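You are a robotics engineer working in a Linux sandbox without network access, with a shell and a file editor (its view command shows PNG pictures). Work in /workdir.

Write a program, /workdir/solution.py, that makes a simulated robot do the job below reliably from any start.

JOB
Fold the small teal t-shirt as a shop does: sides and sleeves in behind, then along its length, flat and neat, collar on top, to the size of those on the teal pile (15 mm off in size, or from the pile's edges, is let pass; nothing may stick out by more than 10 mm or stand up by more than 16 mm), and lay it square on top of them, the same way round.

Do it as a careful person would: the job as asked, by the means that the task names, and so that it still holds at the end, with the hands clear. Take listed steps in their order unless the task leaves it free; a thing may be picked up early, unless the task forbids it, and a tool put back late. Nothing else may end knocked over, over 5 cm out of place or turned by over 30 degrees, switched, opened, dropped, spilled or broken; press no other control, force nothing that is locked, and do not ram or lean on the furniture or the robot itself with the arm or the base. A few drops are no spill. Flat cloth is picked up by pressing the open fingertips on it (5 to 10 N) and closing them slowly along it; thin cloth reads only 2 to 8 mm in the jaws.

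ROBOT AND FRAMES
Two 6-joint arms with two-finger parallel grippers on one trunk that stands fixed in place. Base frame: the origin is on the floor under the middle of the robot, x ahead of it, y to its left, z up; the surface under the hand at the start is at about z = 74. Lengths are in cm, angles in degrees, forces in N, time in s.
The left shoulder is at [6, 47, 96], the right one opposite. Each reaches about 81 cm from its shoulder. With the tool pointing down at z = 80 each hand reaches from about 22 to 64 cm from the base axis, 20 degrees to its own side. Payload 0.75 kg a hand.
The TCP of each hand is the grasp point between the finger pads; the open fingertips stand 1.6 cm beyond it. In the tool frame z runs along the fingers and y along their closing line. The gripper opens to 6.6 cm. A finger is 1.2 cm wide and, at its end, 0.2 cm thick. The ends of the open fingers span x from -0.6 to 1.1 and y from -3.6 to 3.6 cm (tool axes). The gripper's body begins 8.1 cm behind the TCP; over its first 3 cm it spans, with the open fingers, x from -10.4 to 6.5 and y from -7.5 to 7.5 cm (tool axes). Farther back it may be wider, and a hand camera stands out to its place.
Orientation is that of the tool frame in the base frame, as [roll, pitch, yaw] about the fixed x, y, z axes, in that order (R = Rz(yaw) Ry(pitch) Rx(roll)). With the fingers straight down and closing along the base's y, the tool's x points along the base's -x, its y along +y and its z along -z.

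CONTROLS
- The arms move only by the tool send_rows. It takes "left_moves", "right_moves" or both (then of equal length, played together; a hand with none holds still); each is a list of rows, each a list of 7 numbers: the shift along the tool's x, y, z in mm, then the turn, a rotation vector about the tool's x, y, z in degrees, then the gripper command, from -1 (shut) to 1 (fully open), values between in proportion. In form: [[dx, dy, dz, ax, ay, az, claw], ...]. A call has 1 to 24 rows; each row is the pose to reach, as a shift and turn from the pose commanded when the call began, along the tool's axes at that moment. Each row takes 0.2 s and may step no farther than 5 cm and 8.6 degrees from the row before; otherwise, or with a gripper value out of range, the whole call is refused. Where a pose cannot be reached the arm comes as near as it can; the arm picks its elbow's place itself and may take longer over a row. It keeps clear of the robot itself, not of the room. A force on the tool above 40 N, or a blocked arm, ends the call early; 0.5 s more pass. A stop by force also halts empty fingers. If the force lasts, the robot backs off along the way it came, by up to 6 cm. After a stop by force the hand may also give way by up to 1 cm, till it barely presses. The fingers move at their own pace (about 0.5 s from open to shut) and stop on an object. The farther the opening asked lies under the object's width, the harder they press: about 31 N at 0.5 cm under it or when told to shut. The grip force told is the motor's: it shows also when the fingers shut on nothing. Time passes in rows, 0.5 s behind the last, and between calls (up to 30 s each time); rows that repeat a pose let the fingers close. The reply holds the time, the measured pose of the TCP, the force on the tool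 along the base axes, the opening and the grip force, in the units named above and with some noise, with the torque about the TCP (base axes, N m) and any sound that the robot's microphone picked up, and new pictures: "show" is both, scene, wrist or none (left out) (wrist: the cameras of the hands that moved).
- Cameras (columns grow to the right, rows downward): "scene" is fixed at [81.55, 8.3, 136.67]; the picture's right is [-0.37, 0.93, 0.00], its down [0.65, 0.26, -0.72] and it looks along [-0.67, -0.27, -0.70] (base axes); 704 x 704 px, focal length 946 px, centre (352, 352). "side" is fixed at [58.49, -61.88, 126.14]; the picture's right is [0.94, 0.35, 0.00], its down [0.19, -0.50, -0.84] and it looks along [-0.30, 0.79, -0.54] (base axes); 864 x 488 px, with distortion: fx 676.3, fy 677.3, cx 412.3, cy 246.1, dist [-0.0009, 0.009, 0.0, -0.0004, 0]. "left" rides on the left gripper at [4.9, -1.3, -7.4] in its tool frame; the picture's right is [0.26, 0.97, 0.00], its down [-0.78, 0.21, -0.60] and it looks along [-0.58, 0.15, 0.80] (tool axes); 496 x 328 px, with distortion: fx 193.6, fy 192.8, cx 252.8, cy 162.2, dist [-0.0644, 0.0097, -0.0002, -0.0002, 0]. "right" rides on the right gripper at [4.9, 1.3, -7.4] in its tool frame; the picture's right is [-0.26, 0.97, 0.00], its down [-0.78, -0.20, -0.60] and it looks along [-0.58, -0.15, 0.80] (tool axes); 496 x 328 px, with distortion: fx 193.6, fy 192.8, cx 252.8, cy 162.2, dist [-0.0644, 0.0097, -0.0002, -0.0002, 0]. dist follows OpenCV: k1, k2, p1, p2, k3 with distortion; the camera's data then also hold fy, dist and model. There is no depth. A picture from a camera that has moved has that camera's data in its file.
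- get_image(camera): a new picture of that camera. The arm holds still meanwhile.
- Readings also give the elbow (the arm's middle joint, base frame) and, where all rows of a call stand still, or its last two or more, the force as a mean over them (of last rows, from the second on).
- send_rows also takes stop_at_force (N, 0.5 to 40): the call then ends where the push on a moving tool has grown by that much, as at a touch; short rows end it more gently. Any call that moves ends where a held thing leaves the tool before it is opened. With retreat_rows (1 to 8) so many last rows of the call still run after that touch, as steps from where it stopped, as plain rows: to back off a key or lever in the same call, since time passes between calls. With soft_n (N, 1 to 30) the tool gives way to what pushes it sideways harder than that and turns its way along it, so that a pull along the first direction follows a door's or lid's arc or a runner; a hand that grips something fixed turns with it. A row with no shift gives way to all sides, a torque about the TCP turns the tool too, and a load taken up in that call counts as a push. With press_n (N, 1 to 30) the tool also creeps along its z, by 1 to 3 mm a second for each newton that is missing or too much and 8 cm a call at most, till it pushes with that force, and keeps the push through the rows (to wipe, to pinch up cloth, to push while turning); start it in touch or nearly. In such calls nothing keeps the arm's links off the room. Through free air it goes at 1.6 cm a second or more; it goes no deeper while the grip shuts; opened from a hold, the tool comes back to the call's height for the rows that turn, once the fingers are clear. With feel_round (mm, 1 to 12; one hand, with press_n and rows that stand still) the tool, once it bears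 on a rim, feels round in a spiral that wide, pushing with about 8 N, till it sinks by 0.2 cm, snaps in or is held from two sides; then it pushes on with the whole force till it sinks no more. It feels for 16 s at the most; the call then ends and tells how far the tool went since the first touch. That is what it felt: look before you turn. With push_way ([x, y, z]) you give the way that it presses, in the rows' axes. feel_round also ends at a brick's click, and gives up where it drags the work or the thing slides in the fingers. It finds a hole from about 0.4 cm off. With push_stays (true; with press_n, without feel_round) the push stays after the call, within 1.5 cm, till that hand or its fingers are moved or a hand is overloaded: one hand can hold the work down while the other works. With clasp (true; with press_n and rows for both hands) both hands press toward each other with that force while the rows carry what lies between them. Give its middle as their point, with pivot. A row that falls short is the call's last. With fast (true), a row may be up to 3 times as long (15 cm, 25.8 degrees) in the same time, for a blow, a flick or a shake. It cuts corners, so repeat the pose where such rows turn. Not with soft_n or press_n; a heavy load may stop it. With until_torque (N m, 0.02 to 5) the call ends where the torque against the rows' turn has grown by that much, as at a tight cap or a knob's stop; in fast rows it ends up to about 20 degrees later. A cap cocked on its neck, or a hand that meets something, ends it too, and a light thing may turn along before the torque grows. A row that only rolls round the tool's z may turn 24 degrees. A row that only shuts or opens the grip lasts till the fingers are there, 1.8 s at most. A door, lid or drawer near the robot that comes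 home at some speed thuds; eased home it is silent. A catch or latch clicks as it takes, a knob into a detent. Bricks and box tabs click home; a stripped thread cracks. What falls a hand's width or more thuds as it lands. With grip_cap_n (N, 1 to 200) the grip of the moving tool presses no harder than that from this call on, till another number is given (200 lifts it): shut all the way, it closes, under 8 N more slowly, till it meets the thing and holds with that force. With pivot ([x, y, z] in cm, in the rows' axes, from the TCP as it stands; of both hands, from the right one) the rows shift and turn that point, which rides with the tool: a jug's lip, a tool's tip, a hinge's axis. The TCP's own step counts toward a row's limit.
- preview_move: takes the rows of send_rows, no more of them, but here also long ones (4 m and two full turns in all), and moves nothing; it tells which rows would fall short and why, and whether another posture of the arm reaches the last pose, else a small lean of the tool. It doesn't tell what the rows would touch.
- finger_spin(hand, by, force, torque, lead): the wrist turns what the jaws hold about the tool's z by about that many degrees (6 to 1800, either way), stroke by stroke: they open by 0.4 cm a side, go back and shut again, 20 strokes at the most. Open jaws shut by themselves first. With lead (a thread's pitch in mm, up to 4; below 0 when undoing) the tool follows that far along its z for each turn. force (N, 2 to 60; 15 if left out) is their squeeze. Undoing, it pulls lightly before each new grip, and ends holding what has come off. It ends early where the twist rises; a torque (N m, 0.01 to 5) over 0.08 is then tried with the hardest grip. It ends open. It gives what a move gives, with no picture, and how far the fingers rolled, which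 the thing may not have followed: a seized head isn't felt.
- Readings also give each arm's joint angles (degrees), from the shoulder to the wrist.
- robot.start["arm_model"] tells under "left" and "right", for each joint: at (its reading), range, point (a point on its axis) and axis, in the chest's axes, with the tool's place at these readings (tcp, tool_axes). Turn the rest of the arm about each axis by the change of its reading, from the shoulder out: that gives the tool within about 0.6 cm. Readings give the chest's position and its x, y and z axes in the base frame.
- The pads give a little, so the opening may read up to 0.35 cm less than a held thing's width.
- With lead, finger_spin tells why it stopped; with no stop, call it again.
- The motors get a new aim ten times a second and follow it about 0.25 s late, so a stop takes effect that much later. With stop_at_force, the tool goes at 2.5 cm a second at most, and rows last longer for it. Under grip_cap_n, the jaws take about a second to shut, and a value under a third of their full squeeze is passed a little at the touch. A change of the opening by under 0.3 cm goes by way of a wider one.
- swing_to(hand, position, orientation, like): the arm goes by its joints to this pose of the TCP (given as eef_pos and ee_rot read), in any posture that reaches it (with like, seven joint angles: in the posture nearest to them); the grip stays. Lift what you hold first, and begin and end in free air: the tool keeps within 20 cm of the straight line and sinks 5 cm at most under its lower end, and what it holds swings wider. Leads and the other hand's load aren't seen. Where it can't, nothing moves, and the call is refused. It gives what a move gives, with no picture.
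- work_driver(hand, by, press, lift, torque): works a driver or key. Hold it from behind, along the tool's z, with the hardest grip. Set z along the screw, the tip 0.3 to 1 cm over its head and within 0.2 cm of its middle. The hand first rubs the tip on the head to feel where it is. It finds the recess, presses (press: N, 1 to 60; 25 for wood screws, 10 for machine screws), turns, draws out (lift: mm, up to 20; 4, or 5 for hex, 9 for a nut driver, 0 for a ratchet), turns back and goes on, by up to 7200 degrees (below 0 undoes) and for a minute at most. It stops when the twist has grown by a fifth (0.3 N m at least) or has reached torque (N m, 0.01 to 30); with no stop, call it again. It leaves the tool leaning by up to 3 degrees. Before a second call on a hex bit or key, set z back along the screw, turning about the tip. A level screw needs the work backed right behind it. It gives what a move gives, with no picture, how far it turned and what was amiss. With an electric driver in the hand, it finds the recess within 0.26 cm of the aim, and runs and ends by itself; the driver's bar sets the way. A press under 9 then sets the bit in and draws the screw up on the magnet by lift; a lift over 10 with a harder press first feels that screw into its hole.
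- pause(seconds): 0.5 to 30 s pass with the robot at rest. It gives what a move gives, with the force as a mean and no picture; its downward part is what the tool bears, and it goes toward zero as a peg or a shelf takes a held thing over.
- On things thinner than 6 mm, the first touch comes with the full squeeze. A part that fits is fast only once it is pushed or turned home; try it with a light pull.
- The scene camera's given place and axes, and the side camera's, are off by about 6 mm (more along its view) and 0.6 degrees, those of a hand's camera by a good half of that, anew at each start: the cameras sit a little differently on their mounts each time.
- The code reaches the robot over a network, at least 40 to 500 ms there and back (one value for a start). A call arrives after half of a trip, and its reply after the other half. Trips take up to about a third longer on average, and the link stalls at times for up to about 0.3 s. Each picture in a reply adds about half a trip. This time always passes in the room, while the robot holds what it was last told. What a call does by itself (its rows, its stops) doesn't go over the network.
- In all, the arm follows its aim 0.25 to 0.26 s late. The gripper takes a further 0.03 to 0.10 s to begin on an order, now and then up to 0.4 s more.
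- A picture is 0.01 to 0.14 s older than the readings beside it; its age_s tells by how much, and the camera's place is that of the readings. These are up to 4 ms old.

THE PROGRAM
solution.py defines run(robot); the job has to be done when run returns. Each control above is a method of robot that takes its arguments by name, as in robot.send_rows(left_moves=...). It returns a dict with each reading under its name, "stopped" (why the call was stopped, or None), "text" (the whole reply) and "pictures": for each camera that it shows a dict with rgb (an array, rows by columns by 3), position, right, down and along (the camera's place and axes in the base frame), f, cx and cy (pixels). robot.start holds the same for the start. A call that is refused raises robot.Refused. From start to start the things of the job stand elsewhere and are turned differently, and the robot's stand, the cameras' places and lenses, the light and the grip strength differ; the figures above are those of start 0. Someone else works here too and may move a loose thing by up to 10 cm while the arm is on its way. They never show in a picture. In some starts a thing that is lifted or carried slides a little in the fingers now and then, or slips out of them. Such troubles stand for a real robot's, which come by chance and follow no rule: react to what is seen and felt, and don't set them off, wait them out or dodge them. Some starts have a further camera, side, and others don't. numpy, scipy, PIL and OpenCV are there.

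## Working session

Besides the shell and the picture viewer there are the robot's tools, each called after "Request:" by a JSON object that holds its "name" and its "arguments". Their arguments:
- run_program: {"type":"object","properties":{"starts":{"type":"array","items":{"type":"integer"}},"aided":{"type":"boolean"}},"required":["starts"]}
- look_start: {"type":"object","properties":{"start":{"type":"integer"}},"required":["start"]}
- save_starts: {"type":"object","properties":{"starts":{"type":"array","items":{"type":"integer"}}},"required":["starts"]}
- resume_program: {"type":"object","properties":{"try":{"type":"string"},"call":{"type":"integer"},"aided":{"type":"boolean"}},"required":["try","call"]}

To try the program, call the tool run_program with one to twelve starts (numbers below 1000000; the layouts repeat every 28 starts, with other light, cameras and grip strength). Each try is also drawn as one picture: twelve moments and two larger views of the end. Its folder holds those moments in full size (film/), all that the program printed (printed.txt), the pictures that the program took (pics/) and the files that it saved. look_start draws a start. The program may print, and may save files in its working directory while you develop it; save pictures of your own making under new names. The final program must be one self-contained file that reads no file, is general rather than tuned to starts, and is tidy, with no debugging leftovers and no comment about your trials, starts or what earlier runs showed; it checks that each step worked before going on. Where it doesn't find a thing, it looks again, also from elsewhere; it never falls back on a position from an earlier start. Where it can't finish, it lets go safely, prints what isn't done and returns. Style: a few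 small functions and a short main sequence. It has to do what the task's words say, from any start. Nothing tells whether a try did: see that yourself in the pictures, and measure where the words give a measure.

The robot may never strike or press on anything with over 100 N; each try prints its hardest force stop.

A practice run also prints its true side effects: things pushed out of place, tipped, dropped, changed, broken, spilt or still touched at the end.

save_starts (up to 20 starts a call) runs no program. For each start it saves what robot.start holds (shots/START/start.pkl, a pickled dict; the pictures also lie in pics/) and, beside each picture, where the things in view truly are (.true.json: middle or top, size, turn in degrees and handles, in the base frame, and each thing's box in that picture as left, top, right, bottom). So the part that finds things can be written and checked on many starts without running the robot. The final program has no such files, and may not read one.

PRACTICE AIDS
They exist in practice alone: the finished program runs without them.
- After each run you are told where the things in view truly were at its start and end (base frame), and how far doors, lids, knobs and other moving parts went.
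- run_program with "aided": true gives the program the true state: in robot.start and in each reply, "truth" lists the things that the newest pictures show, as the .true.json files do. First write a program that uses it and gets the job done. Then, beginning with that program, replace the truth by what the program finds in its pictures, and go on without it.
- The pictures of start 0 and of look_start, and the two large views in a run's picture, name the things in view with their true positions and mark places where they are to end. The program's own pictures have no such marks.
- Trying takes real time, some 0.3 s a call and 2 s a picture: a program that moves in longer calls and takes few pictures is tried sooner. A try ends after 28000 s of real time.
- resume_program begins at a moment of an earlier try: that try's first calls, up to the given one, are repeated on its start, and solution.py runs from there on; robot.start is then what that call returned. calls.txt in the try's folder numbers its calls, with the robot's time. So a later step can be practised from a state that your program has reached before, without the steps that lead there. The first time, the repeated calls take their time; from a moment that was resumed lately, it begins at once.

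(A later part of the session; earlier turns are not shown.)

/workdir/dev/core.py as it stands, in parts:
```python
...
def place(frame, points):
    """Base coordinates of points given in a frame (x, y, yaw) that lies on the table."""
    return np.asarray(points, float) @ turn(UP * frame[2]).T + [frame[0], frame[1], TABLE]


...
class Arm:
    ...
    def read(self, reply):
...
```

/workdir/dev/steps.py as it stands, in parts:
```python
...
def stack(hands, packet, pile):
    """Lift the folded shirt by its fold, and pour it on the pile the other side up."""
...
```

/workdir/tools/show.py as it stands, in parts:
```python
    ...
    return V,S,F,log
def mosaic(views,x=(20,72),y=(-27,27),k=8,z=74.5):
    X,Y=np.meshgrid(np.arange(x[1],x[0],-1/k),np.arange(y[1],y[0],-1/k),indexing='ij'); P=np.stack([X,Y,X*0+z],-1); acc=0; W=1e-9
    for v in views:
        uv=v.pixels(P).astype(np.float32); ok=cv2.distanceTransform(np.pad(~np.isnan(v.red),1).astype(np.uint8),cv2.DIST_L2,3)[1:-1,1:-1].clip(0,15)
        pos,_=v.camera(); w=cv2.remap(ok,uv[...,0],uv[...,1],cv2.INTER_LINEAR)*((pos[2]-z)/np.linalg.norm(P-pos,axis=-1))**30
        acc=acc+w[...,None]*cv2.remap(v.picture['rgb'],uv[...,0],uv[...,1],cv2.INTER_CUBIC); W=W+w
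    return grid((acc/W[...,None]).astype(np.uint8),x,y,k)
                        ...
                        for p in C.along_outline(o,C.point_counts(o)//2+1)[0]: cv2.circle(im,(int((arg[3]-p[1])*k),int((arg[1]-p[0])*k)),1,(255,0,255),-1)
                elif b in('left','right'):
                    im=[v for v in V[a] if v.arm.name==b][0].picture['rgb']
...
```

Request:
{"name": "run_program", "arguments": {"starts": [8,5,0,15,23,20,25,27,11,22,4,16], "aided": true}}

```text
start 8: the program ran to its end; ended at 387 s after 250 calls; force stops 0; side effects: none; picture: runs/017_start8/film.png
truly, at the start (base frame, cm): small teal t-shirt middle [43.6, -1.8, 74.2], its own corners (two of the hem, then the upper outer ends) [[25.3, -19.5, 74.2], [21.2, 10.3, 74.3], [50.5, 22.3, 74.3], [56.7, -23.3, 74.3]], the middle of its top edge [61.4, 0.6, 74.2], 100% lying open; folded teal t-shirt middle [35.0, -37.4, 79.1], turned -95.0 degrees; folded teal t-shirt middle [34.4, -37.4, 77.0], turned -94.0 degrees; folded teal t-shirt middle [34.9, -38.0, 75.0], turned -96.0 degrees
truly, at the end (base frame, cm): small teal t-shirt middle [34.7, -36.6, 81.5], its own corners (two of the hem, then the upper outer ends) [[44.1, -32.1, 81.3], [41.3, -43.2, 80.5], [39.3, -32.6, 81.2], [39.5, -42.0, 82.2]], the middle of its top edge [44.5, -38.4, 80.3], 27% lying open; folded teal t-shirt middle [35.9, -36.9, 79.1], turned -97.0 degrees; folded teal t-shirt middle [35.3, -36.8, 77.0], turned -96.0 degrees; folded teal t-shirt middle [35.7, -37.2, 75.0], turned -97.0 degrees

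start 5: the program ran to its end; ended at 479 s after 257 calls; force stops 0; side effects: none; picture: runs/017_start5/film.png
truly, at the start (base frame, cm): small teal t-shirt middle [44.9, 3.0, 74.2], its own corners (two of the hem, then the upper outer ends) [[24.9, -12.8, 74.2], [23.9, 17.4, 74.3], [54.2, 26.4, 74.3], [55.8, -19.6, 74.3]], the middle of its top edge [62.9, 3.6, 74.2], 100% lying open; folded teal t-shirt middle [44.8, -35.6, 79.1], turned -100.0 degrees; folded teal t-shirt middle [44.1, -35.5, 77.0], turned -99.0 degrees; folded teal t-shirt middle [44.6, -36.1, 75.0], turned -101.0 degrees
truly, at the end (base frame, cm): small teal t-shirt middle [43.1, -34.3, 81.4], its own corners (two of the hem, then the upper outer ends) [[52.7, -28.6, 80.2], [47.3, -45.6, 78.6], [47.0, -30.5, 81.7], [47.6, -39.4, 81.1]], the middle of its top edge [53.6, -35.2, 80.3], 32% lying open; folded teal t-shirt middle [44.2, -34.7, 79.1], turned -104.0 degrees; folded teal t-shirt middle [43.5, -34.6, 77.0], turned -103.0 degrees; folded teal t-shirt middle [43.8, -34.9, 75.0], turned -104.0 degrees

start 0: the program ran to its end; ended at 468 s after 259 calls; force stops 0; side effects: none; picture: runs/017_start0/film.png
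truly, at the start (base frame, cm): small teal t-shirt middle [49.9, -12.0, 74.2], its own corners (two of the hem, then the upper outer ends) [[29.9, -27.8, 74.2], [28.9, 2.4, 74.3], [59.2, 11.4, 74.3], [60.8, -34.6, 74.3]], the middle of its top edge [67.9, -11.4, 74.2], 100% lying open; folded teal t-shirt middle [43.7, -49.2, 79.1], turned -101.0 degrees; folded teal t-shirt middle [43.0, -49.2, 77.0], turned -100.0 degrees; folded teal t-shirt middle [43.5, -49.8, 75.0], turned -102.0 degrees
truly, at the end (base frame, cm): small teal t-shirt middle [43.0, -54.4, 79.8], its own corners (two of the hem, then the upper outer ends) [[40.4, -39.4, 81.6], [54.0, -45.0, 77.7], [46.3, -45.4, 80.4], [48.3, -59.5, 80.4]], the middle of its top edge [49.7, -60.9, 74.7], 37% lying open; folded teal t-shirt middle [43.2, -48.8, 79.1], turned -103.0 degrees; folded teal t-shirt middle [42.5, -48.8, 77.0], turned -102.0 degrees; folded teal t-shirt middle [42.7, -49.0, 75.0], turned -104.0 degrees

start 15: the program ran to its end; ended at 223 s after 124 calls; force stops 0; side effects: none; picture: runs/017_start15/film.png
truly, at the start (base frame, cm): small teal t-shirt middle [45.1, -7.7, 74.2], its own corners (two of the hem, then the upper outer ends) [[25.5, -23.9, 74.2], [23.8, 6.2, 74.3], [53.8, 15.9, 74.3], [56.5, -30.1, 74.3]], the middle of its top edge [63.1, -6.6, 74.2], 100% lying open; folded teal t-shirt middle [42.1, -48.8, 79.1], turned -121.0 degrees; folded teal t-shirt middle [41.1, -48.5, 77.0], turned -119.0 degrees; folded teal t-shirt middle [41.3, -49.1, 75.0], turned -122.0 degrees
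truly, at the end (base frame, cm): small teal t-shirt middle [46.8, -1.1, 74.9], its own corners (two of the hem, then the upper outer ends) [[28.1, -7.3, 74.9], [27.9, 1.6, 76.7], [56.5, -4.3, 77.1], [55.4, 3.9, 76.0]], the middle of its top edge [64.4, -0.5, 74.2], 47% lying open; folded teal t-shirt middle [42.1, -48.8, 79.1], turned -121.0 degrees; folded teal t-shirt middle [41.1, -48.5, 77.0], turned -119.0 degrees
", line 659, in fold_side
    return locate(hands, f"side{side}", shirt_outline, np.r_[shirt, HALF_WIDTH, HALF_WIDTH])
  File "solution.py", line 489, in locate
    raise Trouble(f"the {what} is not to be seen in its proper shape")
<run_path>.Trouble: the side1 is not to be seen in its proper shape

start 23: the program ran to its end; ended at 392 s after 258 calls; force stops 1, the hardest at 40 N; side effects: none; picture: runs/017_start23/film.png
truly, at the start (base frame, cm): small teal t-shirt middle [47.4, 5.2, 74.2], its own corners (two of the hem, then the upper outer ends) [[27.6, -10.8, 74.2], [26.2, 19.3, 74.3], [56.3, 28.7, 74.3], [58.6, -17.3, 74.3]], the middle of its top edge [65.4, 6.1, 74.2], 100% lying open; folded teal t-shirt middle [39.6, -36.6, 79.1], turned -54.0 degrees; folded teal t-shirt middle [38.9, -37.6, 77.0], turned -53.0 degrees; folded teal t-shirt middle [39.7, -37.5, 75.0], turned -55.0 degrees
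truly, at the end (base frame, cm): small teal t-shirt middle [41.4, -35.2, 81.6], its own corners (two of the hem, then the upper outer ends) [[44.1, -24.6, 80.3], [45.6, -39.3, 82.0], [44.2, -29.5, 80.7], [48.6, -35.5, 81.3]], the middle of its top edge [50.9, -29.0, 80.3], 31% lying open; folded teal t-shirt middle [42.4, -33.4, 79.1], turned -55.0 degrees; folded teal t-shirt middle [41.6, -35.1, 77.0], turned -53.0 degrees; folded teal t-shirt middle [42.2, -34.5, 75.0], turned -55.0 degrees

start 20: the program ran to its end; ended at 360 s after 243 calls; force stops 0; side effects: none; picture: runs/017_start20/film.png
truly, at the start (base frame, cm): small teal t-shirt middle [42.3, -2.2, 74.2], its own corners (two of the hem, then the upper outer ends) [[21.4, -16.7, 74.2], [22.2, 13.4, 74.3], [53.0, 20.5, 74.3], [51.8, -25.5, 74.3]], the middle of its top edge [60.3, -2.7, 74.2], 100% lying open; folded teal t-shirt middle [31.5, -41.1, 79.1], turned -97.0 degrees; folded teal t-shirt middle [30.9, -41.0, 77.0], turned -96.0 degrees; folded teal t-shirt middle [31.3, -41.6, 75.0], turned -99.0 degrees
truly, at the end (base frame, cm): small teal t-shirt middle [33.5, -41.3, 81.6], its own corners (two of the hem, then the upper outer ends) [[44.1, -36.1, 81.2], [39.6, -50.2, 80.6], [38.1, -37.7, 80.9], [34.9, -47.9, 83.1]], the middle of its top edge [42.3, -44.4, 80.4], 27% lying open; folded teal t-shirt middle [35.4, -40.6, 79.1], turned -100.0 degrees; folded teal t-shirt middle [34.7, -40.5, 77.0], turned -99.0 degrees; folded teal t-shirt middle [34.9, -40.9, 75.0], turned -100.0 degrees

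start 25: the program ran to its end; ended at 392 s after 252 calls; force stops 0; side effects: none; picture: runs/017_start25/film.png
truly, at the start (base frame, cm): small teal t-shirt middle [49.9, -12.0, 74.2], its own corners (two of the hem, then the upper outer ends) [[29.9, -27.8, 74.2], [28.9, 2.4, 74.3], [59.2, 11.4, 74.3], [60.8, -34.6, 74.3]], the middle of its top edge [67.9, -11.4, 74.2], 100% lying open; folded teal t-shirt middle [50.4, -49.1, 79.1], turned -78.0 degrees; folded teal t-shirt middle [49.8, -48.8, 77.0], turned -77.0 degrees; folded teal t-shirt middle [50.6, -49.3, 75.0], turned -79.0 degrees
truly, at the end (base frame, cm): small teal t-shirt middle [47.3, -50.1, 81.5], its own corners (two of the hem, then the upper outer ends) [[54.6, -44.0, 80.6], [54.6, -55.4, 81.3], [50.0, -44.8, 81.2], [53.7, -54.3, 82.1]], the middle of its top edge [57.5, -50.3, 80.3], 28% lying open; folded teal t-shirt middle [48.8, -49.3, 79.1], turned -80.0 degrees; folded teal t-shirt middle [48.2, -49.0, 77.0], turned -79.0 degrees; folded teal t-shirt middle [48.4, -48.9, 75.0], turned -79.0 degrees

start 27: the program ran to its end; ended at 438 s after 282 calls; force stops 0; side effects: tee pile was pushed out of place; picture: runs/017_start27/film.png
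truly, at the start (base frame, cm): small teal t-shirt middle [39.9, -12.0, 74.2], its own corners (two of the hem, then the upper outer ends) [[19.9, -27.8, 74.2], [18.9, 2.4, 74.3], [49.2, 11.4, 74.3], [50.8, -34.6, 74.3]], the middle of its top edge [57.9, -11.4, 74.2], 100% lying open; folded teal t-shirt middle [32.7, -47.5, 79.1], turned -72.0 degrees; folded teal t-shirt middle [32.0, -47.3, 77.0], turned -71.0 degrees; folded teal t-shirt middle [32.8, -47.6, 75.0], turned -74.0 degrees
truly, at the end (base frame, cm): small teal t-shirt middle [38.4, -46.6, 81.5], its own corners (two of the hem, then the upper outer ends) [[43.1, -35.2, 79.8], [45.0, -54.1, 80.1], [41.5, -41.6, 81.5], [46.3, -47.6, 80.2]], the middle of its top edge [49.3, -46.3, 79.8], 32% lying open; folded teal t-shirt middle [38.2, -45.3, 79.1], turned -75.0 degrees; folded teal t-shirt middle [37.6, -45.0, 77.0], turned -73.0 degrees; folded teal t-shirt middle [38.0, -45.1, 75.0], turned -74.0 degrees

start 11: the program ran to its end; ended at 185 s after 127 calls; force stops 0; side effects: gift tee is still touched; picture: runs/017_start11/film.png
truly, at the start (base frame, cm): small teal t-shirt middle [40.7, 2.9, 74.2], its own corners (two of the hem, then the upper outer ends) [[20.6, -12.6, 74.2], [19.8, 17.5, 74.2], [50.2, 26.2, 74.3], [51.3, -19.9, 74.3]], the middle of its top edge [58.7, 3.4, 74.2], 100% lying open; folded teal t-shirt middle [29.6, -37.3, 79.1], turned -96.0 degrees; folded teal t-shirt middle [29.0, -37.3, 77.0], turned -94.0 degrees; folded teal t-shirt middle [29.6, -37.9, 75.0], turned -97.0 degrees
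truly, at the end (base frame, cm): small teal t-shirt middle [52.9, 0.5, 76.3], its own corners (two of the hem, then the upper outer ends) [[58.0, -4.4, 79.1], [59.8, 4.2, 83.9], [55.6, -5.3, 75.6], [56.9, 6.2, 75.0]], the middle of its top edge [64.2, 1.2, 74.2], 28% lying open; folded teal t-shirt middle [29.6, -37.3, 79.1], turned -96.0 degrees; folded teal t-shirt middle [29.0, -37.3, 77.0], turned -94.0 degrees; folded teal t-shirt middle [29.6, -37.9, 75.0], turned -97.0 degrees
rips, stop, [(0.3, 0.72 + P["over"]), (0.65, 0.37 + P["over"])])
    ~~~~~^^^^^^^^^^^^^^^^^^^^^^^^^^^^^^^^^^^^^^^^^^^^^^^^^^^^^^^^^^^^^^^^^^^^^^^^^
  File "solution.py", line 610, in carry
    raise Trouble("the cloth slipped from the fingers")
<run_path>.Trouble: the cloth slipped from the fingers

start 22: the program ran to its end; ended at 455 s after 272 calls; force stops 0; side effects: none; picture: runs/017_start22/film.png
truly, at the start (base frame, cm): small teal t-shirt middle [47.0, -10.9, 74.2], its own corners (two of the hem, then the upper outer ends) [[24.9, -23.5, 74.2], [28.3, 6.4, 74.2], [59.6, 10.9, 74.3], [54.4, -34.9, 74.3]], the middle of its top edge [64.9, -12.9, 74.2], 100% lying open; folded teal t-shirt middle [34.7, -52.2, 79.1], turned -90.0 degrees; folded teal t-shirt middle [34.2, -52.2, 77.0], turned -89.0 degrees; folded teal t-shirt middle [34.8, -52.8, 75.0], turned -91.0 degrees
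truly, at the end (base frame, cm): small teal t-shirt middle [37.2, -52.1, 81.5], its own corners (two of the hem, then the upper outer ends) [[42.8, -41.6, 78.5], [42.3, -58.1, 80.3], [42.1, -48.0, 80.9], [42.5, -55.1, 81.4]], the middle of its top edge [48.7, -53.2, 79.8], 33% lying open; folded teal t-shirt middle [38.3, -51.8, 79.1], turned -92.0 degrees; folded teal t-shirt middle [37.8, -51.7, 77.0], turned -91.0 degrees; folded teal t-shirt middle [38.1, -51.8, 75.0], turned -92.0 degrees; slim black battery middle [39.7, 68.3, 75.7], turned 0.0 degrees

start 4: the program ran to its end; ended at 390 s after 243 calls; force stops 0; side effects: none; picture: runs/017_start4/film.png
truly, at the start (base frame, cm): small teal t-shirt middle [41.0, 2.0, 74.2], its own corners (two of the hem, then the upper outer ends) [[20.6, -13.2, 74.2], [20.4, 16.9, 74.3], [50.9, 25.1, 74.3], [51.2, -20.9, 74.3]], the middle of its top edge [59.0, 2.1, 74.2], 100% lying open; folded teal t-shirt middle [33.9, -37.0, 79.1], turned -102.0 degrees; folded teal t-shirt middle [33.2, -36.9, 77.0], turned -101.0 degrees; folded teal t-shirt middle [33.6, -37.5, 75.0], turned -104.0 degrees
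truly, at the end (base frame, cm): small teal t-shirt middle [33.5, -36.8, 81.5], its own corners (two of the hem, then the upper outer ends) [[42.1, -34.4, 80.6], [39.2, -44.9, 80.5], [38.1, -32.8, 81.5], [35.4, -42.2, 82.3]], the middle of its top edge [43.7, -39.7, 80.3], 29% lying open; folded teal t-shirt middle [34.9, -36.7, 79.1], turned -105.0 degrees; folded teal t-shirt middle [34.2, -36.5, 77.0], turned -103.0 degrees; folded teal t-shirt middle [34.5, -36.8, 75.0], turned -105.0 degrees

start 16: the program ran to its end; ended at 418 s after 282 calls; force stops 0; side effects: none; picture: runs/017_start16/film.png
truly, at the start (base frame, cm): small teal t-shirt middle [39.3, 1.5, 74.2], its own corners (two of the hem, then the upper outer ends) [[19.3, -14.2, 74.2], [18.3, 15.9, 74.3], [48.7, 24.8, 74.3], [50.1, -21.2, 74.3]], the middle of its top edge [57.3, 2.1, 74.2], 100% lying open; folded teal t-shirt middle [43.1, -39.7, 79.1], turned -85.0 degrees; folded teal t-shirt middle [42.5, -39.4, 77.0], turned -84.0 degrees
truly, at the end (base frame, cm): small teal t-shirt middle [41.9, -39.4, 81.4], its own corners (two of the hem, then the upper outer ends) [[46.7, -28.9, 77.3], [46.4, -45.9, 80.9], [46.3, -36.1, 80.5], [50.6, -39.5, 80.2]], the middle of its top edge [52.9, -41.7, 79.4], 34% lying open; folded teal t-shirt middle [42.3, -38.9, 79.1], turned -89.0 degrees; folded teal t-shirt middle [41.8, -38.7, 77.0], turned -88.0 degrees; folded teal t-shirt middle [42.1, -39.1, 75.0], turned -88.0 degrees
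```

```bash
cd /workdir && cat > tools/gaps.py <<'E'
import sys,re,glob
for s in sys.argv[2].split(','):
    out=[]
    for l in open(f'/workdir/runs/{sys.argv[1]}_start{s}/notes.txt'):
        m=re.match(r'\[\d+ (\d+)s\] (.*?) t [\d.]+ l .*?gap ([\d.]+) .*gap ([\d.]+)',l)
        f=lambda x:str(round(float(x)*100))
        if m and m[2].split()[0] in('pinched','laid','mid3','laid3','hung','placed'):
            out.append(m[2][8]+f(m[3 if 'left' in m[2] else 4]) if 'pinched' in m[2] else f'{m[2]} {f(m[3])}/{f(m[4])}'+(' |' if 'laid' in m[2] else ''))
        if '!!' in l: out.append('!'+('left' if 'left the' in l else 'force' if 'force on' in l else 'short' if 'short' in l else l[14:60]))
        if 'Traceback' in l: out.append('TRACEBACK')
    print(s,' '.join(out),l.strip())
E
python - <<'E'
s=open('/workdir/tools/show.py').read()
s=s.replace('''                elif b in('left','right'):''','''                elif a=='fr':
                    st=S.get('fit'+b[2:],[0,0,0,{}])[3]; f=S['ready'][3]['pile'] if 'stack' in b else st.get('x',np.array([26.5,0,0])); arg=arg or [-14,14,-14,14,7.3 if 'stack' in b else 1]; k=w/(arg[3]-arg[2])
                    im=np.ascontiguousarray(mosaic(V[b],arg[0:2],arg[2:4],k,74+arg[4],f))
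                    if 'stack' in b: cv2.rectangle(im,(int((arg[3]-9)*k),int((arg[1]-9.95)*k)),(int((arg[3]+9)*k),int((arg[1]+9.95)*k)),(255,0,255),1)
                elif b in('left','right'):''')
s=s.replace('k=8,z=74.5):','k=8,z=74.5,f=np.zeros(3)):').replace("P=np.stack([X,Y,X*0+z],-1);","P=C.place(f,np.stack([X,Y,X*0+z-74],-1));")
open('/workdir/tools/show.py','w').write(s)
E
A=8,5,0,15,23,20,25,27,11,22,4,16; python tools/gaps.py 017 $A; for s in ${A//,/ }; do echo $s $(grep -E "\] fit (side1|packet|stack) \[" runs/017_start$s/notes.txt | sed -E 's/^\[[^]]*\] fit//; s/guess.*//'); done; python tools/show.py tmp/a.png 6 280 017 $A 'fr:ov side1@-2,43,-13,13,0.7'
```

```text
8 r26 l26 laid 26/26 | l22 r29 laid 22/29 | l38 r38 mid3 35/22 laid3 35/22 | l77 r58 hung 64/51 placed 64/51 [250 2186s] end
5 r23 l21 laid 21/23 | l21 r26 laid 21/23 | l16 r26 mid3 13/26 laid3 13/26 | l75 r73 hung 68/70 placed 70/70 [257 2383s] end
0 r22 l25 laid 25/22 | l22 r36 laid 22/28 | l31 r34 mid3 28/31 laid3 28/28 | !short l45 r36 hung 42/34 placed 42/34 [259 2518s] end
15 r23 !short l21 laid 21/21 | l23 r23 laid 21/23 | TRACEBACK [124 1172s] end
23 r23 l21 laid 21/23 | l25 r23 laid 25/23 | l13 r23 mid3 10/21 laid3 8/21 | !force l68 r74 hung 63/72 placed 63/72 [258 2110s] end
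20 r25 l21 laid 18/25 | l23 r23 laid 23/23 | l30 r41 mid3 28/37 laid3 30/37 | l57 r53 hung 51/51 placed 53/51 [243 2030s] end
25 r23 l23 laid 23/23 | l23 r36 laid 23/34 | l23 r30 mid3 21/29 laid3 21/29 | l42 r74 hung 36/70 placed 36/70 [252 2228s] end
27 r24 l21 laid 21/24 | l24 r24 laid 24/21 | l12 r24 mid3 9/21 laid3 9/21 | l12 r66 hung 9/63 placed 9/63 [282 2314s] end
11 r24 l21 laid 21/24 | l24 r24 laid 24/21 | l28 r10 TRACEBACK [127 1108s] end
22 r25 l25 laid 25/25 | l22 r37 laid 22/37 | l15 r25 mid3 15/19 laid3 15/19 | l50 r81 hung 43/68 placed 43/68 [272 2432s] end
4 r27 l20 laid 20/24 | l24 r27 laid 24/27 | l24 r27 mid3 20/27 laid3 20/27 | l65 r65 hung 58/58 placed 58/58 [243 2201s] end
16 r23 l23 laid 23/23 | l21 r25 laid 23/23 | l0 l13 r17 !left l0 l19 mid3 17/17 laid3 17/17 | l17 r51 hung 17/49 placed 17/49 [282 2408s] end
8 side1 [25.87, -1.48, 2.11, 8.28, 7.98, 8.37, 8.04] [np.float64(1.0)] packet [56.97, -0.32, 1.12, 9.56, 8.21, 8.38] [np.float64(0.91)] stack [34.27, -19.07, 7.92, 9.58, 7.42, 9.79] [np.float64(0.58)] stack [34.33, -19.13, 8.89, 9.58, 7.44, 9.74] [np.float64(0.88)]
5 side1 [25.54, -0.19, 1.86, 7.95, 7.92, 6.71, 9.31] [np.float64(0.84)] packet [55.19, 1.54, 2.32, 9.52, 8.49, 8.81] [np.float64(0.78)] stack [40.81, -18.4, 8.83, 10.03, 7.72, 11.46] [np.float64(0.57)] stack [40.9, -18.46, 9.32, 10.01, 7.66, 11.53] [np.float64(0.72)]
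0 side1 [26.31, -1.25, 1.52, 7.91, 7.88, 8.58, 7.8] [np.float64(1.0)] packet [58.2, -0.94, 4.23, 9.49, 8.2, 8.84] [np.float64(0.86)] stack [41.11, -20.62, 4.96, 10.27, 10.26, 10.68] [np.float64(0.48)] stack [41.14, -20.37, 2.99, 10.27, 9.6, 10.88] [np.float64(0.61)]
15 side1 [25.73, -1.59, 1.66, 8.6, 7.93, 6.79, 9.12] [np.float64(0.6)] side1 [27.12, -4.88, 8.14, 5.12, 9.09, 9.27, 8.89] [np.float64(0.58)]
23 side1 [26.58, 0.68, -0.84, 8.25, 7.43, 9.09, 8.47] [np.float64(0.95)] packet [57.06, 0.63, -0.96, 9.01, 8.48, 9.31] [np.float64(0.84)] stack [36.75, -20.71, 10.1, 10.4, 8.39, 9.8] [np.float64(0.56)] stack [36.91, -20.74, 11.1, 10.28, 8.2, 9.89] [np.float64(0.8)]
20 side1 [25.66, -1.73, 2.42, 7.61, 7.37, 8.72, 8.14] [np.float64(0.93)] packet [56.68, -0.18, 0.19, 9.54, 8.12, 7.95] [np.float64(0.86)] stack [35.41, -19.83, 2.14, 9.61, 7.3, 10.42] [np.float64(0.6)]
25 side1 [26.6, -1.7, 2.37, 8.46, 7.26, 8.34, 7.81] [np.float64(1.0)] packet [56.85, -0.06, 3.21, 9.41, 7.99, 8.85] [np.float64(0.94)] stack [38.11, -18.91, 4.69, 10.0, 7.58, 10.01] [np.float64(0.55)] stack [38.14, -18.94, 5.48, 10.02, 7.37, 10.08] [np.float64(0.79)]
27 side1 [26.04, -0.64, 0.49, 8.41, 7.96, 7.71, 8.09] [np.float64(0.78)] packet [55.78, -0.74, 2.07, 9.44, 8.58, 8.15] [np.float64(0.88)] stack [33.68, -20.11, 3.45, 9.89, 9.75, 8.8] [np.float64(0.4)] stack [33.79, -19.96, 5.51, 10.1, 9.52, 9.27] [np.float64(0.67)]
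11 side1 [25.85, 0.44, 1.08, 8.11, 8.57, 7.96, 8.01] [np.float64(0.96)]
22 side1 [25.25, -1.3, 1.94, 7.45, 9.2, 6.84, 7.88] [np.float64(0.79)] packet [54.87, -1.82, 3.14, 9.92, 8.82, 9.47] [np.float64(0.71)] stack [35.43, -18.73, 7.66, 10.7, 9.46, 10.0] [np.float64(0.59)] stack [35.47, -18.76, 9.74, 10.63, 9.14, 10.25] [np.float64(0.74)]
4 side1 [26.05, 0.54, -0.79, 8.4, 8.04, 8.13, 8.17] [np.float64(1.0)] packet [56.96, 0.21, -2.22, 9.39, 8.05, 8.54] [np.float64(0.94)] stack [36.05, -19.64, 7.39, 10.03, 7.51, 9.89] [np.float64(0.66)]
16 side1 [25.03, -0.54, 1.89, 7.62, 7.72, 7.04, 8.35] [np.float64(0.82)] packet [55.1, 0.31, 5.73, 9.67, 8.07, 8.15] [np.float64(0.94)] stack [38.55, -18.66, 3.92, 10.49, 9.2, 10.33] [np.float64(0.47)] stack [38.72, -18.83, 6.01, 10.51, 8.68, 10.44] [np.float64(0.67)]
```

View /workdir/tmp/a.png

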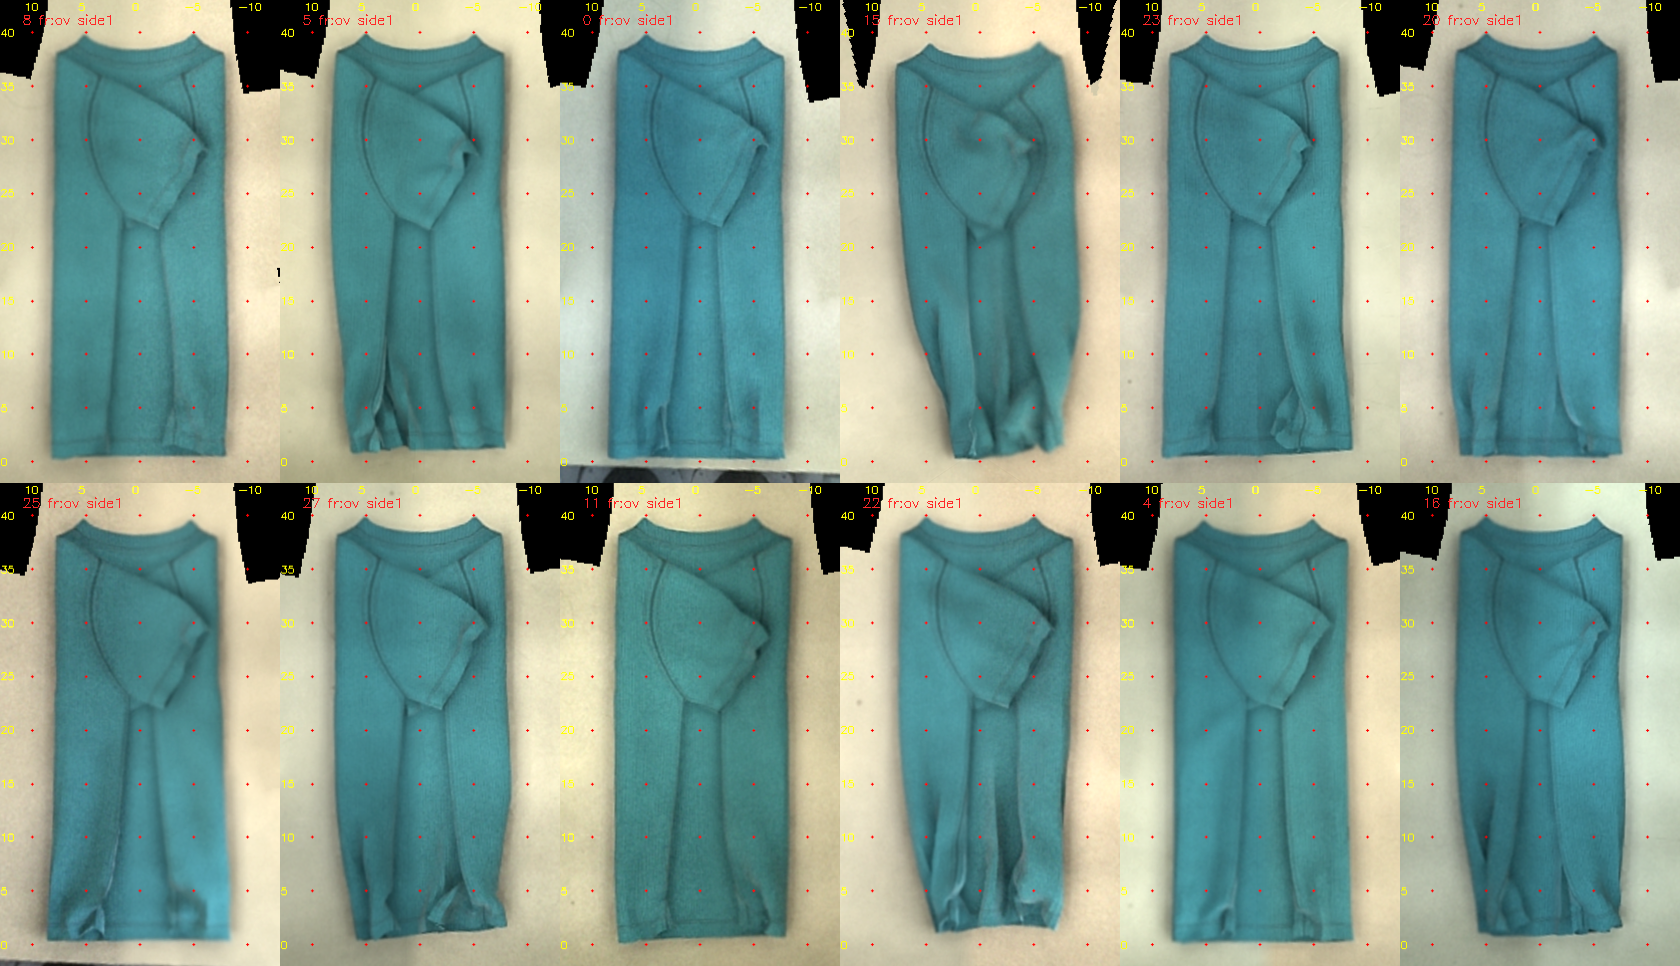

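```bash
cd /workdir && A=8,5,0,23,20,25,27,22,4,16; python tools/show.py tmp/a.png 6 270 017 $A 'fr:ov packet' 'fr:ov turned+' 'fr:ov stack'; for s in ${A//,/ }; do echo $s $(grep -A1 -E "\] (fit side1|top3|mid3|laid3|fit packet) t" runs/017_start$s/notes.txt | grep truth | sed -E 's/.*\]\] \[([0-9.]+), ([-0-9.]+).*\] (.*)/(\1,\2) \3/') $(grep laid3 runs/017_start$s/notes.txt | sed -E 's/.* l (\[[^]]*\]).* r (\[[^]]*\]).*/\1 \2/') $(grep -A1 -E "\] (fit stack) t" runs/017_start$s/notes.txt | grep truth | sed 's/.* //'); done
```

```text
8 (64.3,0.8) 76.9 (64.2,0.8) 91.0 (64.2,0.8) 83.4 (65.5,0.9) 77.3 (65.3,0.8) 77.2 [64.86, 6.41, 75.34] [65.4, -6.31, 76.0] 84.3
5 (64.0,1.1) 77.3 (64.0,1.1) 91.7 (64.0,1.1) 85.8 (64.4,1.2) 79.3 (64.4,1.2) 79.3 [64.35, 6.5, 76.47] [63.97, -2.95, 76.28] 83.4
0 (64.1,0.1) 76.9 (64.1,0.1) 90.8 (64.1,0.1) 83.0 (66.0,0.8) 77.4 (66.2,1.1) 77.3 [64.59, 5.66, 75.64] [65.1, -6.44, 75.25] 84.6
23 (65.1,-0.2) 77.0 (65.1,-0.2) 90.9 (65.1,-0.2) 84.8 (66.1,-0.1) 78.9 (66.1,-0.2) 78.8 [65.81, 7.64, 75.26] [65.44, -5.72, 75.65] 83.9
20 (63.7,-0.5) 76.7 (63.6,-0.4) 92.2 (63.6,-0.4) 84.5 (64.4,-0.6) 78.3 (64.3,-0.6) 78.5 [62.96, 6.16, 75.54] [64.17, -5.66, 76.48] 84.1
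25 (65.3,0.3) 76.8 (65.3,0.3) 90.8 (65.3,0.3) 85.4 (66.2,0.3) 77.5 (65.6,0.3) 77.5 [65.29, 6.66, 75.28] [65.77, -6.31, 75.14] 83.7
27 (63.9,-0.4) 77.1 (63.9,-0.4) 91.6 (63.9,-0.4) 84.4 (64.4,-0.3) 79.7 (64.4,-0.3) 79.6 [64.24, 4.85, 76.63] [64.16, -5.39, 76.33] 84.3
22 (64.2,0.0) 77.5 (64.2,0.0) 91.7 (64.2,0.0) 84.2 (65.0,0.6) 79.0 (65.0,0.6) 79.1 [61.64, 3.38, 76.37] [63.13, -5.53, 76.11] 83.7
4 (63.7,-0.2) 76.3 (63.7,-0.2) 91.0 (63.7,-0.2) 82.1 (65.3,-0.4) 77.6 (65.2,-0.3) 77.5 [65.35, 6.18, 75.71] [64.99, -6.11, 75.22] 83.7
16 (63.4,0.0) 77.4 (63.4,0.0) 89.9 (63.4,0.0) 83.0 (64.7,0.7) 78.8 (64.6,0.8) 78.8 [61.89, 4.5, 76.5] [63.54, -3.88, 75.37] 84.0
```

View /workdir/tmp/a.png

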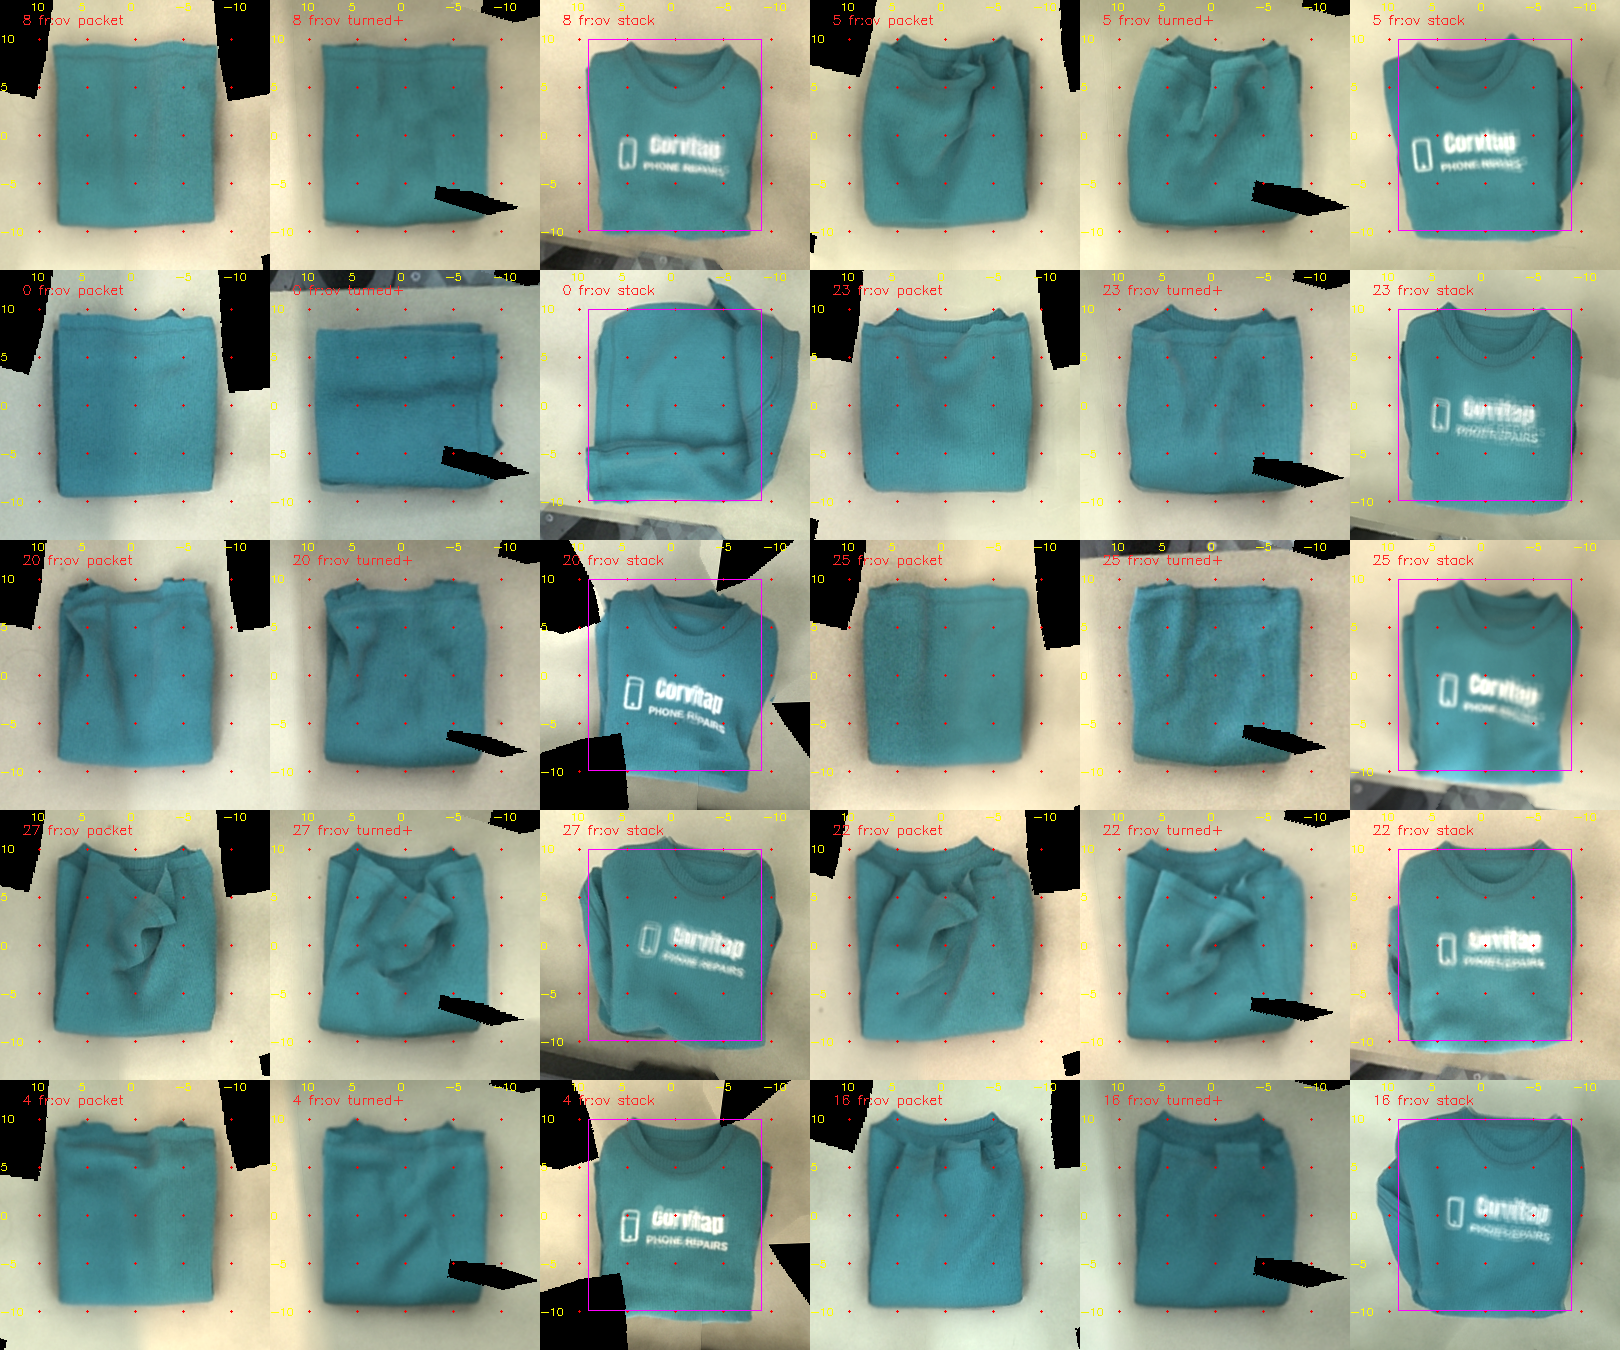

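```bash
cd /workdir && A=8,5,0,23,20,25,27,22,4,16; for s in ${A//,/ }; do echo $s $(grep -E "\] fit (turned) \[" runs/017_start$s/notes.txt | sed -E 's/^\[[^]]*\] fit turned//; s/guess \[38.0, 11.0,/want/; s/start.*//; s/np.float64//g'); done; grep -E "dragged|!!" runs/017_start0/notes.txt runs/017_start23/notes.txt | cut -c16-190;  python tools/show.py tmp/a.png 4 400 x 017_8 'placed:side@35,-19,81,14' 'fit stack:side@35,-19,81,14' 'done:side@35,-37,80,15' 'done:scene@35,-37,80,15'; python tools/show.py tmp/b.png 4 400 017 8,23,25,4 'placed:left@0,0,496,200' 'placed:right@0,0,496,200'; python tools/show.py tmp/c.png 2 400 x 017_23 'done:fix@42,-34,80,15' 'hung:left';python tools/show.py tmp/d.png 1 400 x 017_25 'done:fix@48,-49,80,15'; python tools/show.py tmp/e.png 1 400 x 017_4 'done:fix@34,-37,80,15'; python -c "
import cv2,numpy as np; r=lambda n:cv2.imread(f'tmp/{n}.png'); cv2.imwrite('tmp/a.png',np.vstack([r('a'),r('b'),np.hstack([r('c'),r('d'),r('e')])]))"
```

```text
8 [36.95, 11.07, 111.68, 9.46, 8.03, 9.06] [(0.84)] want 111.12] [37.42, 11.24, 176.19, 9.53, 8.6, 8.69] [(0.92)] want 180.0]
5 [38.34, 10.6, 112.46, 9.4, 8.76, 8.57] [(0.8)] want 112.32] [37.59, 10.9, 177.32, 9.46, 9.21, 8.91] [(0.77)] want 180.0]
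0 [52.5, 2.01, 127.23, 8.66, 9.06, 9.58] [(0.92)] want 114.23] [37.93, 10.72, 178.39, 8.59, 9.07, 9.76] [(0.79)] want 180.0]
23 [37.04, 10.94, 109.22, 9.19, 8.18, 9.25] [(0.71)] want 109.04] [37.43, 11.21, 174.44, 9.17, 9.06, 9.11] [(0.88)] want 180.0]
20 [37.24, 11.09, 109.07, 9.43, 7.96, 8.14] [(0.8)] want 110.19] [37.65, 11.1, 177.85, 9.52, 8.39, 8.23] [(0.85)] want 180.0]
25 [36.88, 10.96, 111.15, 9.39, 8.34, 8.56] [(0.8)] want 113.21] [37.54, 11.83, 177.32, 9.32, 8.45, 9.12] [(0.91)] want 180.0]
27 [37.04, 11.25, 111.45, 9.43, 8.39, 8.14] [(0.78)] want 112.07] [37.43, 11.42, 178.02, 9.43, 8.95, 8.08] [(0.89)] want 180.0]
22 [37.1, 11.26, 116.42, 9.85, 8.99, 8.93] [(0.78)] want 113.14] [37.64, 11.46, 172.11, 9.92, 9.24, 9.43] [(0.77)] want 180.0] [37.75, 11.14, 178.55, 9.89, 9.17, 9.55] [(0.79)] want 180.0]
4 [37.25, 10.58, 108.05, 9.42, 8.03, 8.6] [(0.85)] want 107.78] [37.56, 10.7, 174.19, 9.45, 8.53, 8.71] [(0.87)] want 180.0]
16 [38.45, 10.2, 115.64, 9.67, 8.48, 8.01] [(0.78)] want 115.73] [37.62, 10.91, 174.69, 9.7, 8.47, 8.39] [(0.81)] want 180.0]
/notes.txt:[40 176s] dragged t 77.2 l [47.19, 12.48, 74.18] err [-0.06, -1.12, -0.13] gap 4.0 Fz 8.6 r [47.37, -12.82, 74.12] err [0.12, -0.42, -0.34] gap 3.98 Fz 7.0
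/notes.txt:[147 1639s] !! None ['left hand out of reach, approached as far as the arm can: row 9 (row 9: joint 2 at its end (1 is at the shoulder); short by 0.5 cm and 2.0 deg
/notes.txt:[147 1639s] dragged t 250.4 l [53.74, 1.48, 74.95] err [0.0, 0.0, 0.0] gap 6.58 Fz 8.5 r [38.0, -32.05, 99.77] err [-0.0, -0.05, -0.23] gap 6.58 Fz 0.7
/notes.txt:[159 1769s] dragged t 276.6 l [38.7, 10.57, 74.73] err [0.7, -0.43, -0.19] gap 6.58 Fz 7.9 r [38.07, -32.01, 99.74] err [0.07, -0.01, -0.26] gap 6.58 Fz 1.3
3/notes.txt:[40 148s] dragged t 64.2 l [50.26, 14.21, 74.32] err [0.07, 0.61, 0.02] gap 3.99 Fz 6.8 r [50.29, -10.84, 74.39] err [0.1, 1.56, -0.0] gap 4.03 Fz 7.6
3/notes.txt:[148 1319s] dragged t 212.8 l [37.67, 10.79, 74.88] err [-0.33, -0.21, -0.38] gap 6.59 Fz 6.8 r [38.17, -32.09, 99.88] err [0.17, -0.09, -0.12] gap 6.59 Fz -0.1
3/notes.txt:[160 1442s] dragged t 234.2 l [37.46, 10.78, 75.24] err [-0.54, -0.22, -0.01] gap 6.57 Fz 6.6 r [37.97, -32.06, 99.45] err [-0.03, -0.06, -0.55] gap 6.59 Fz 0.4
3/notes.txt:[179 1508s] !! stopped in row 24 (right hand): the force on the tool passed its limit at 40 N (the readings are from after the stop); the commanded pose is now the
```

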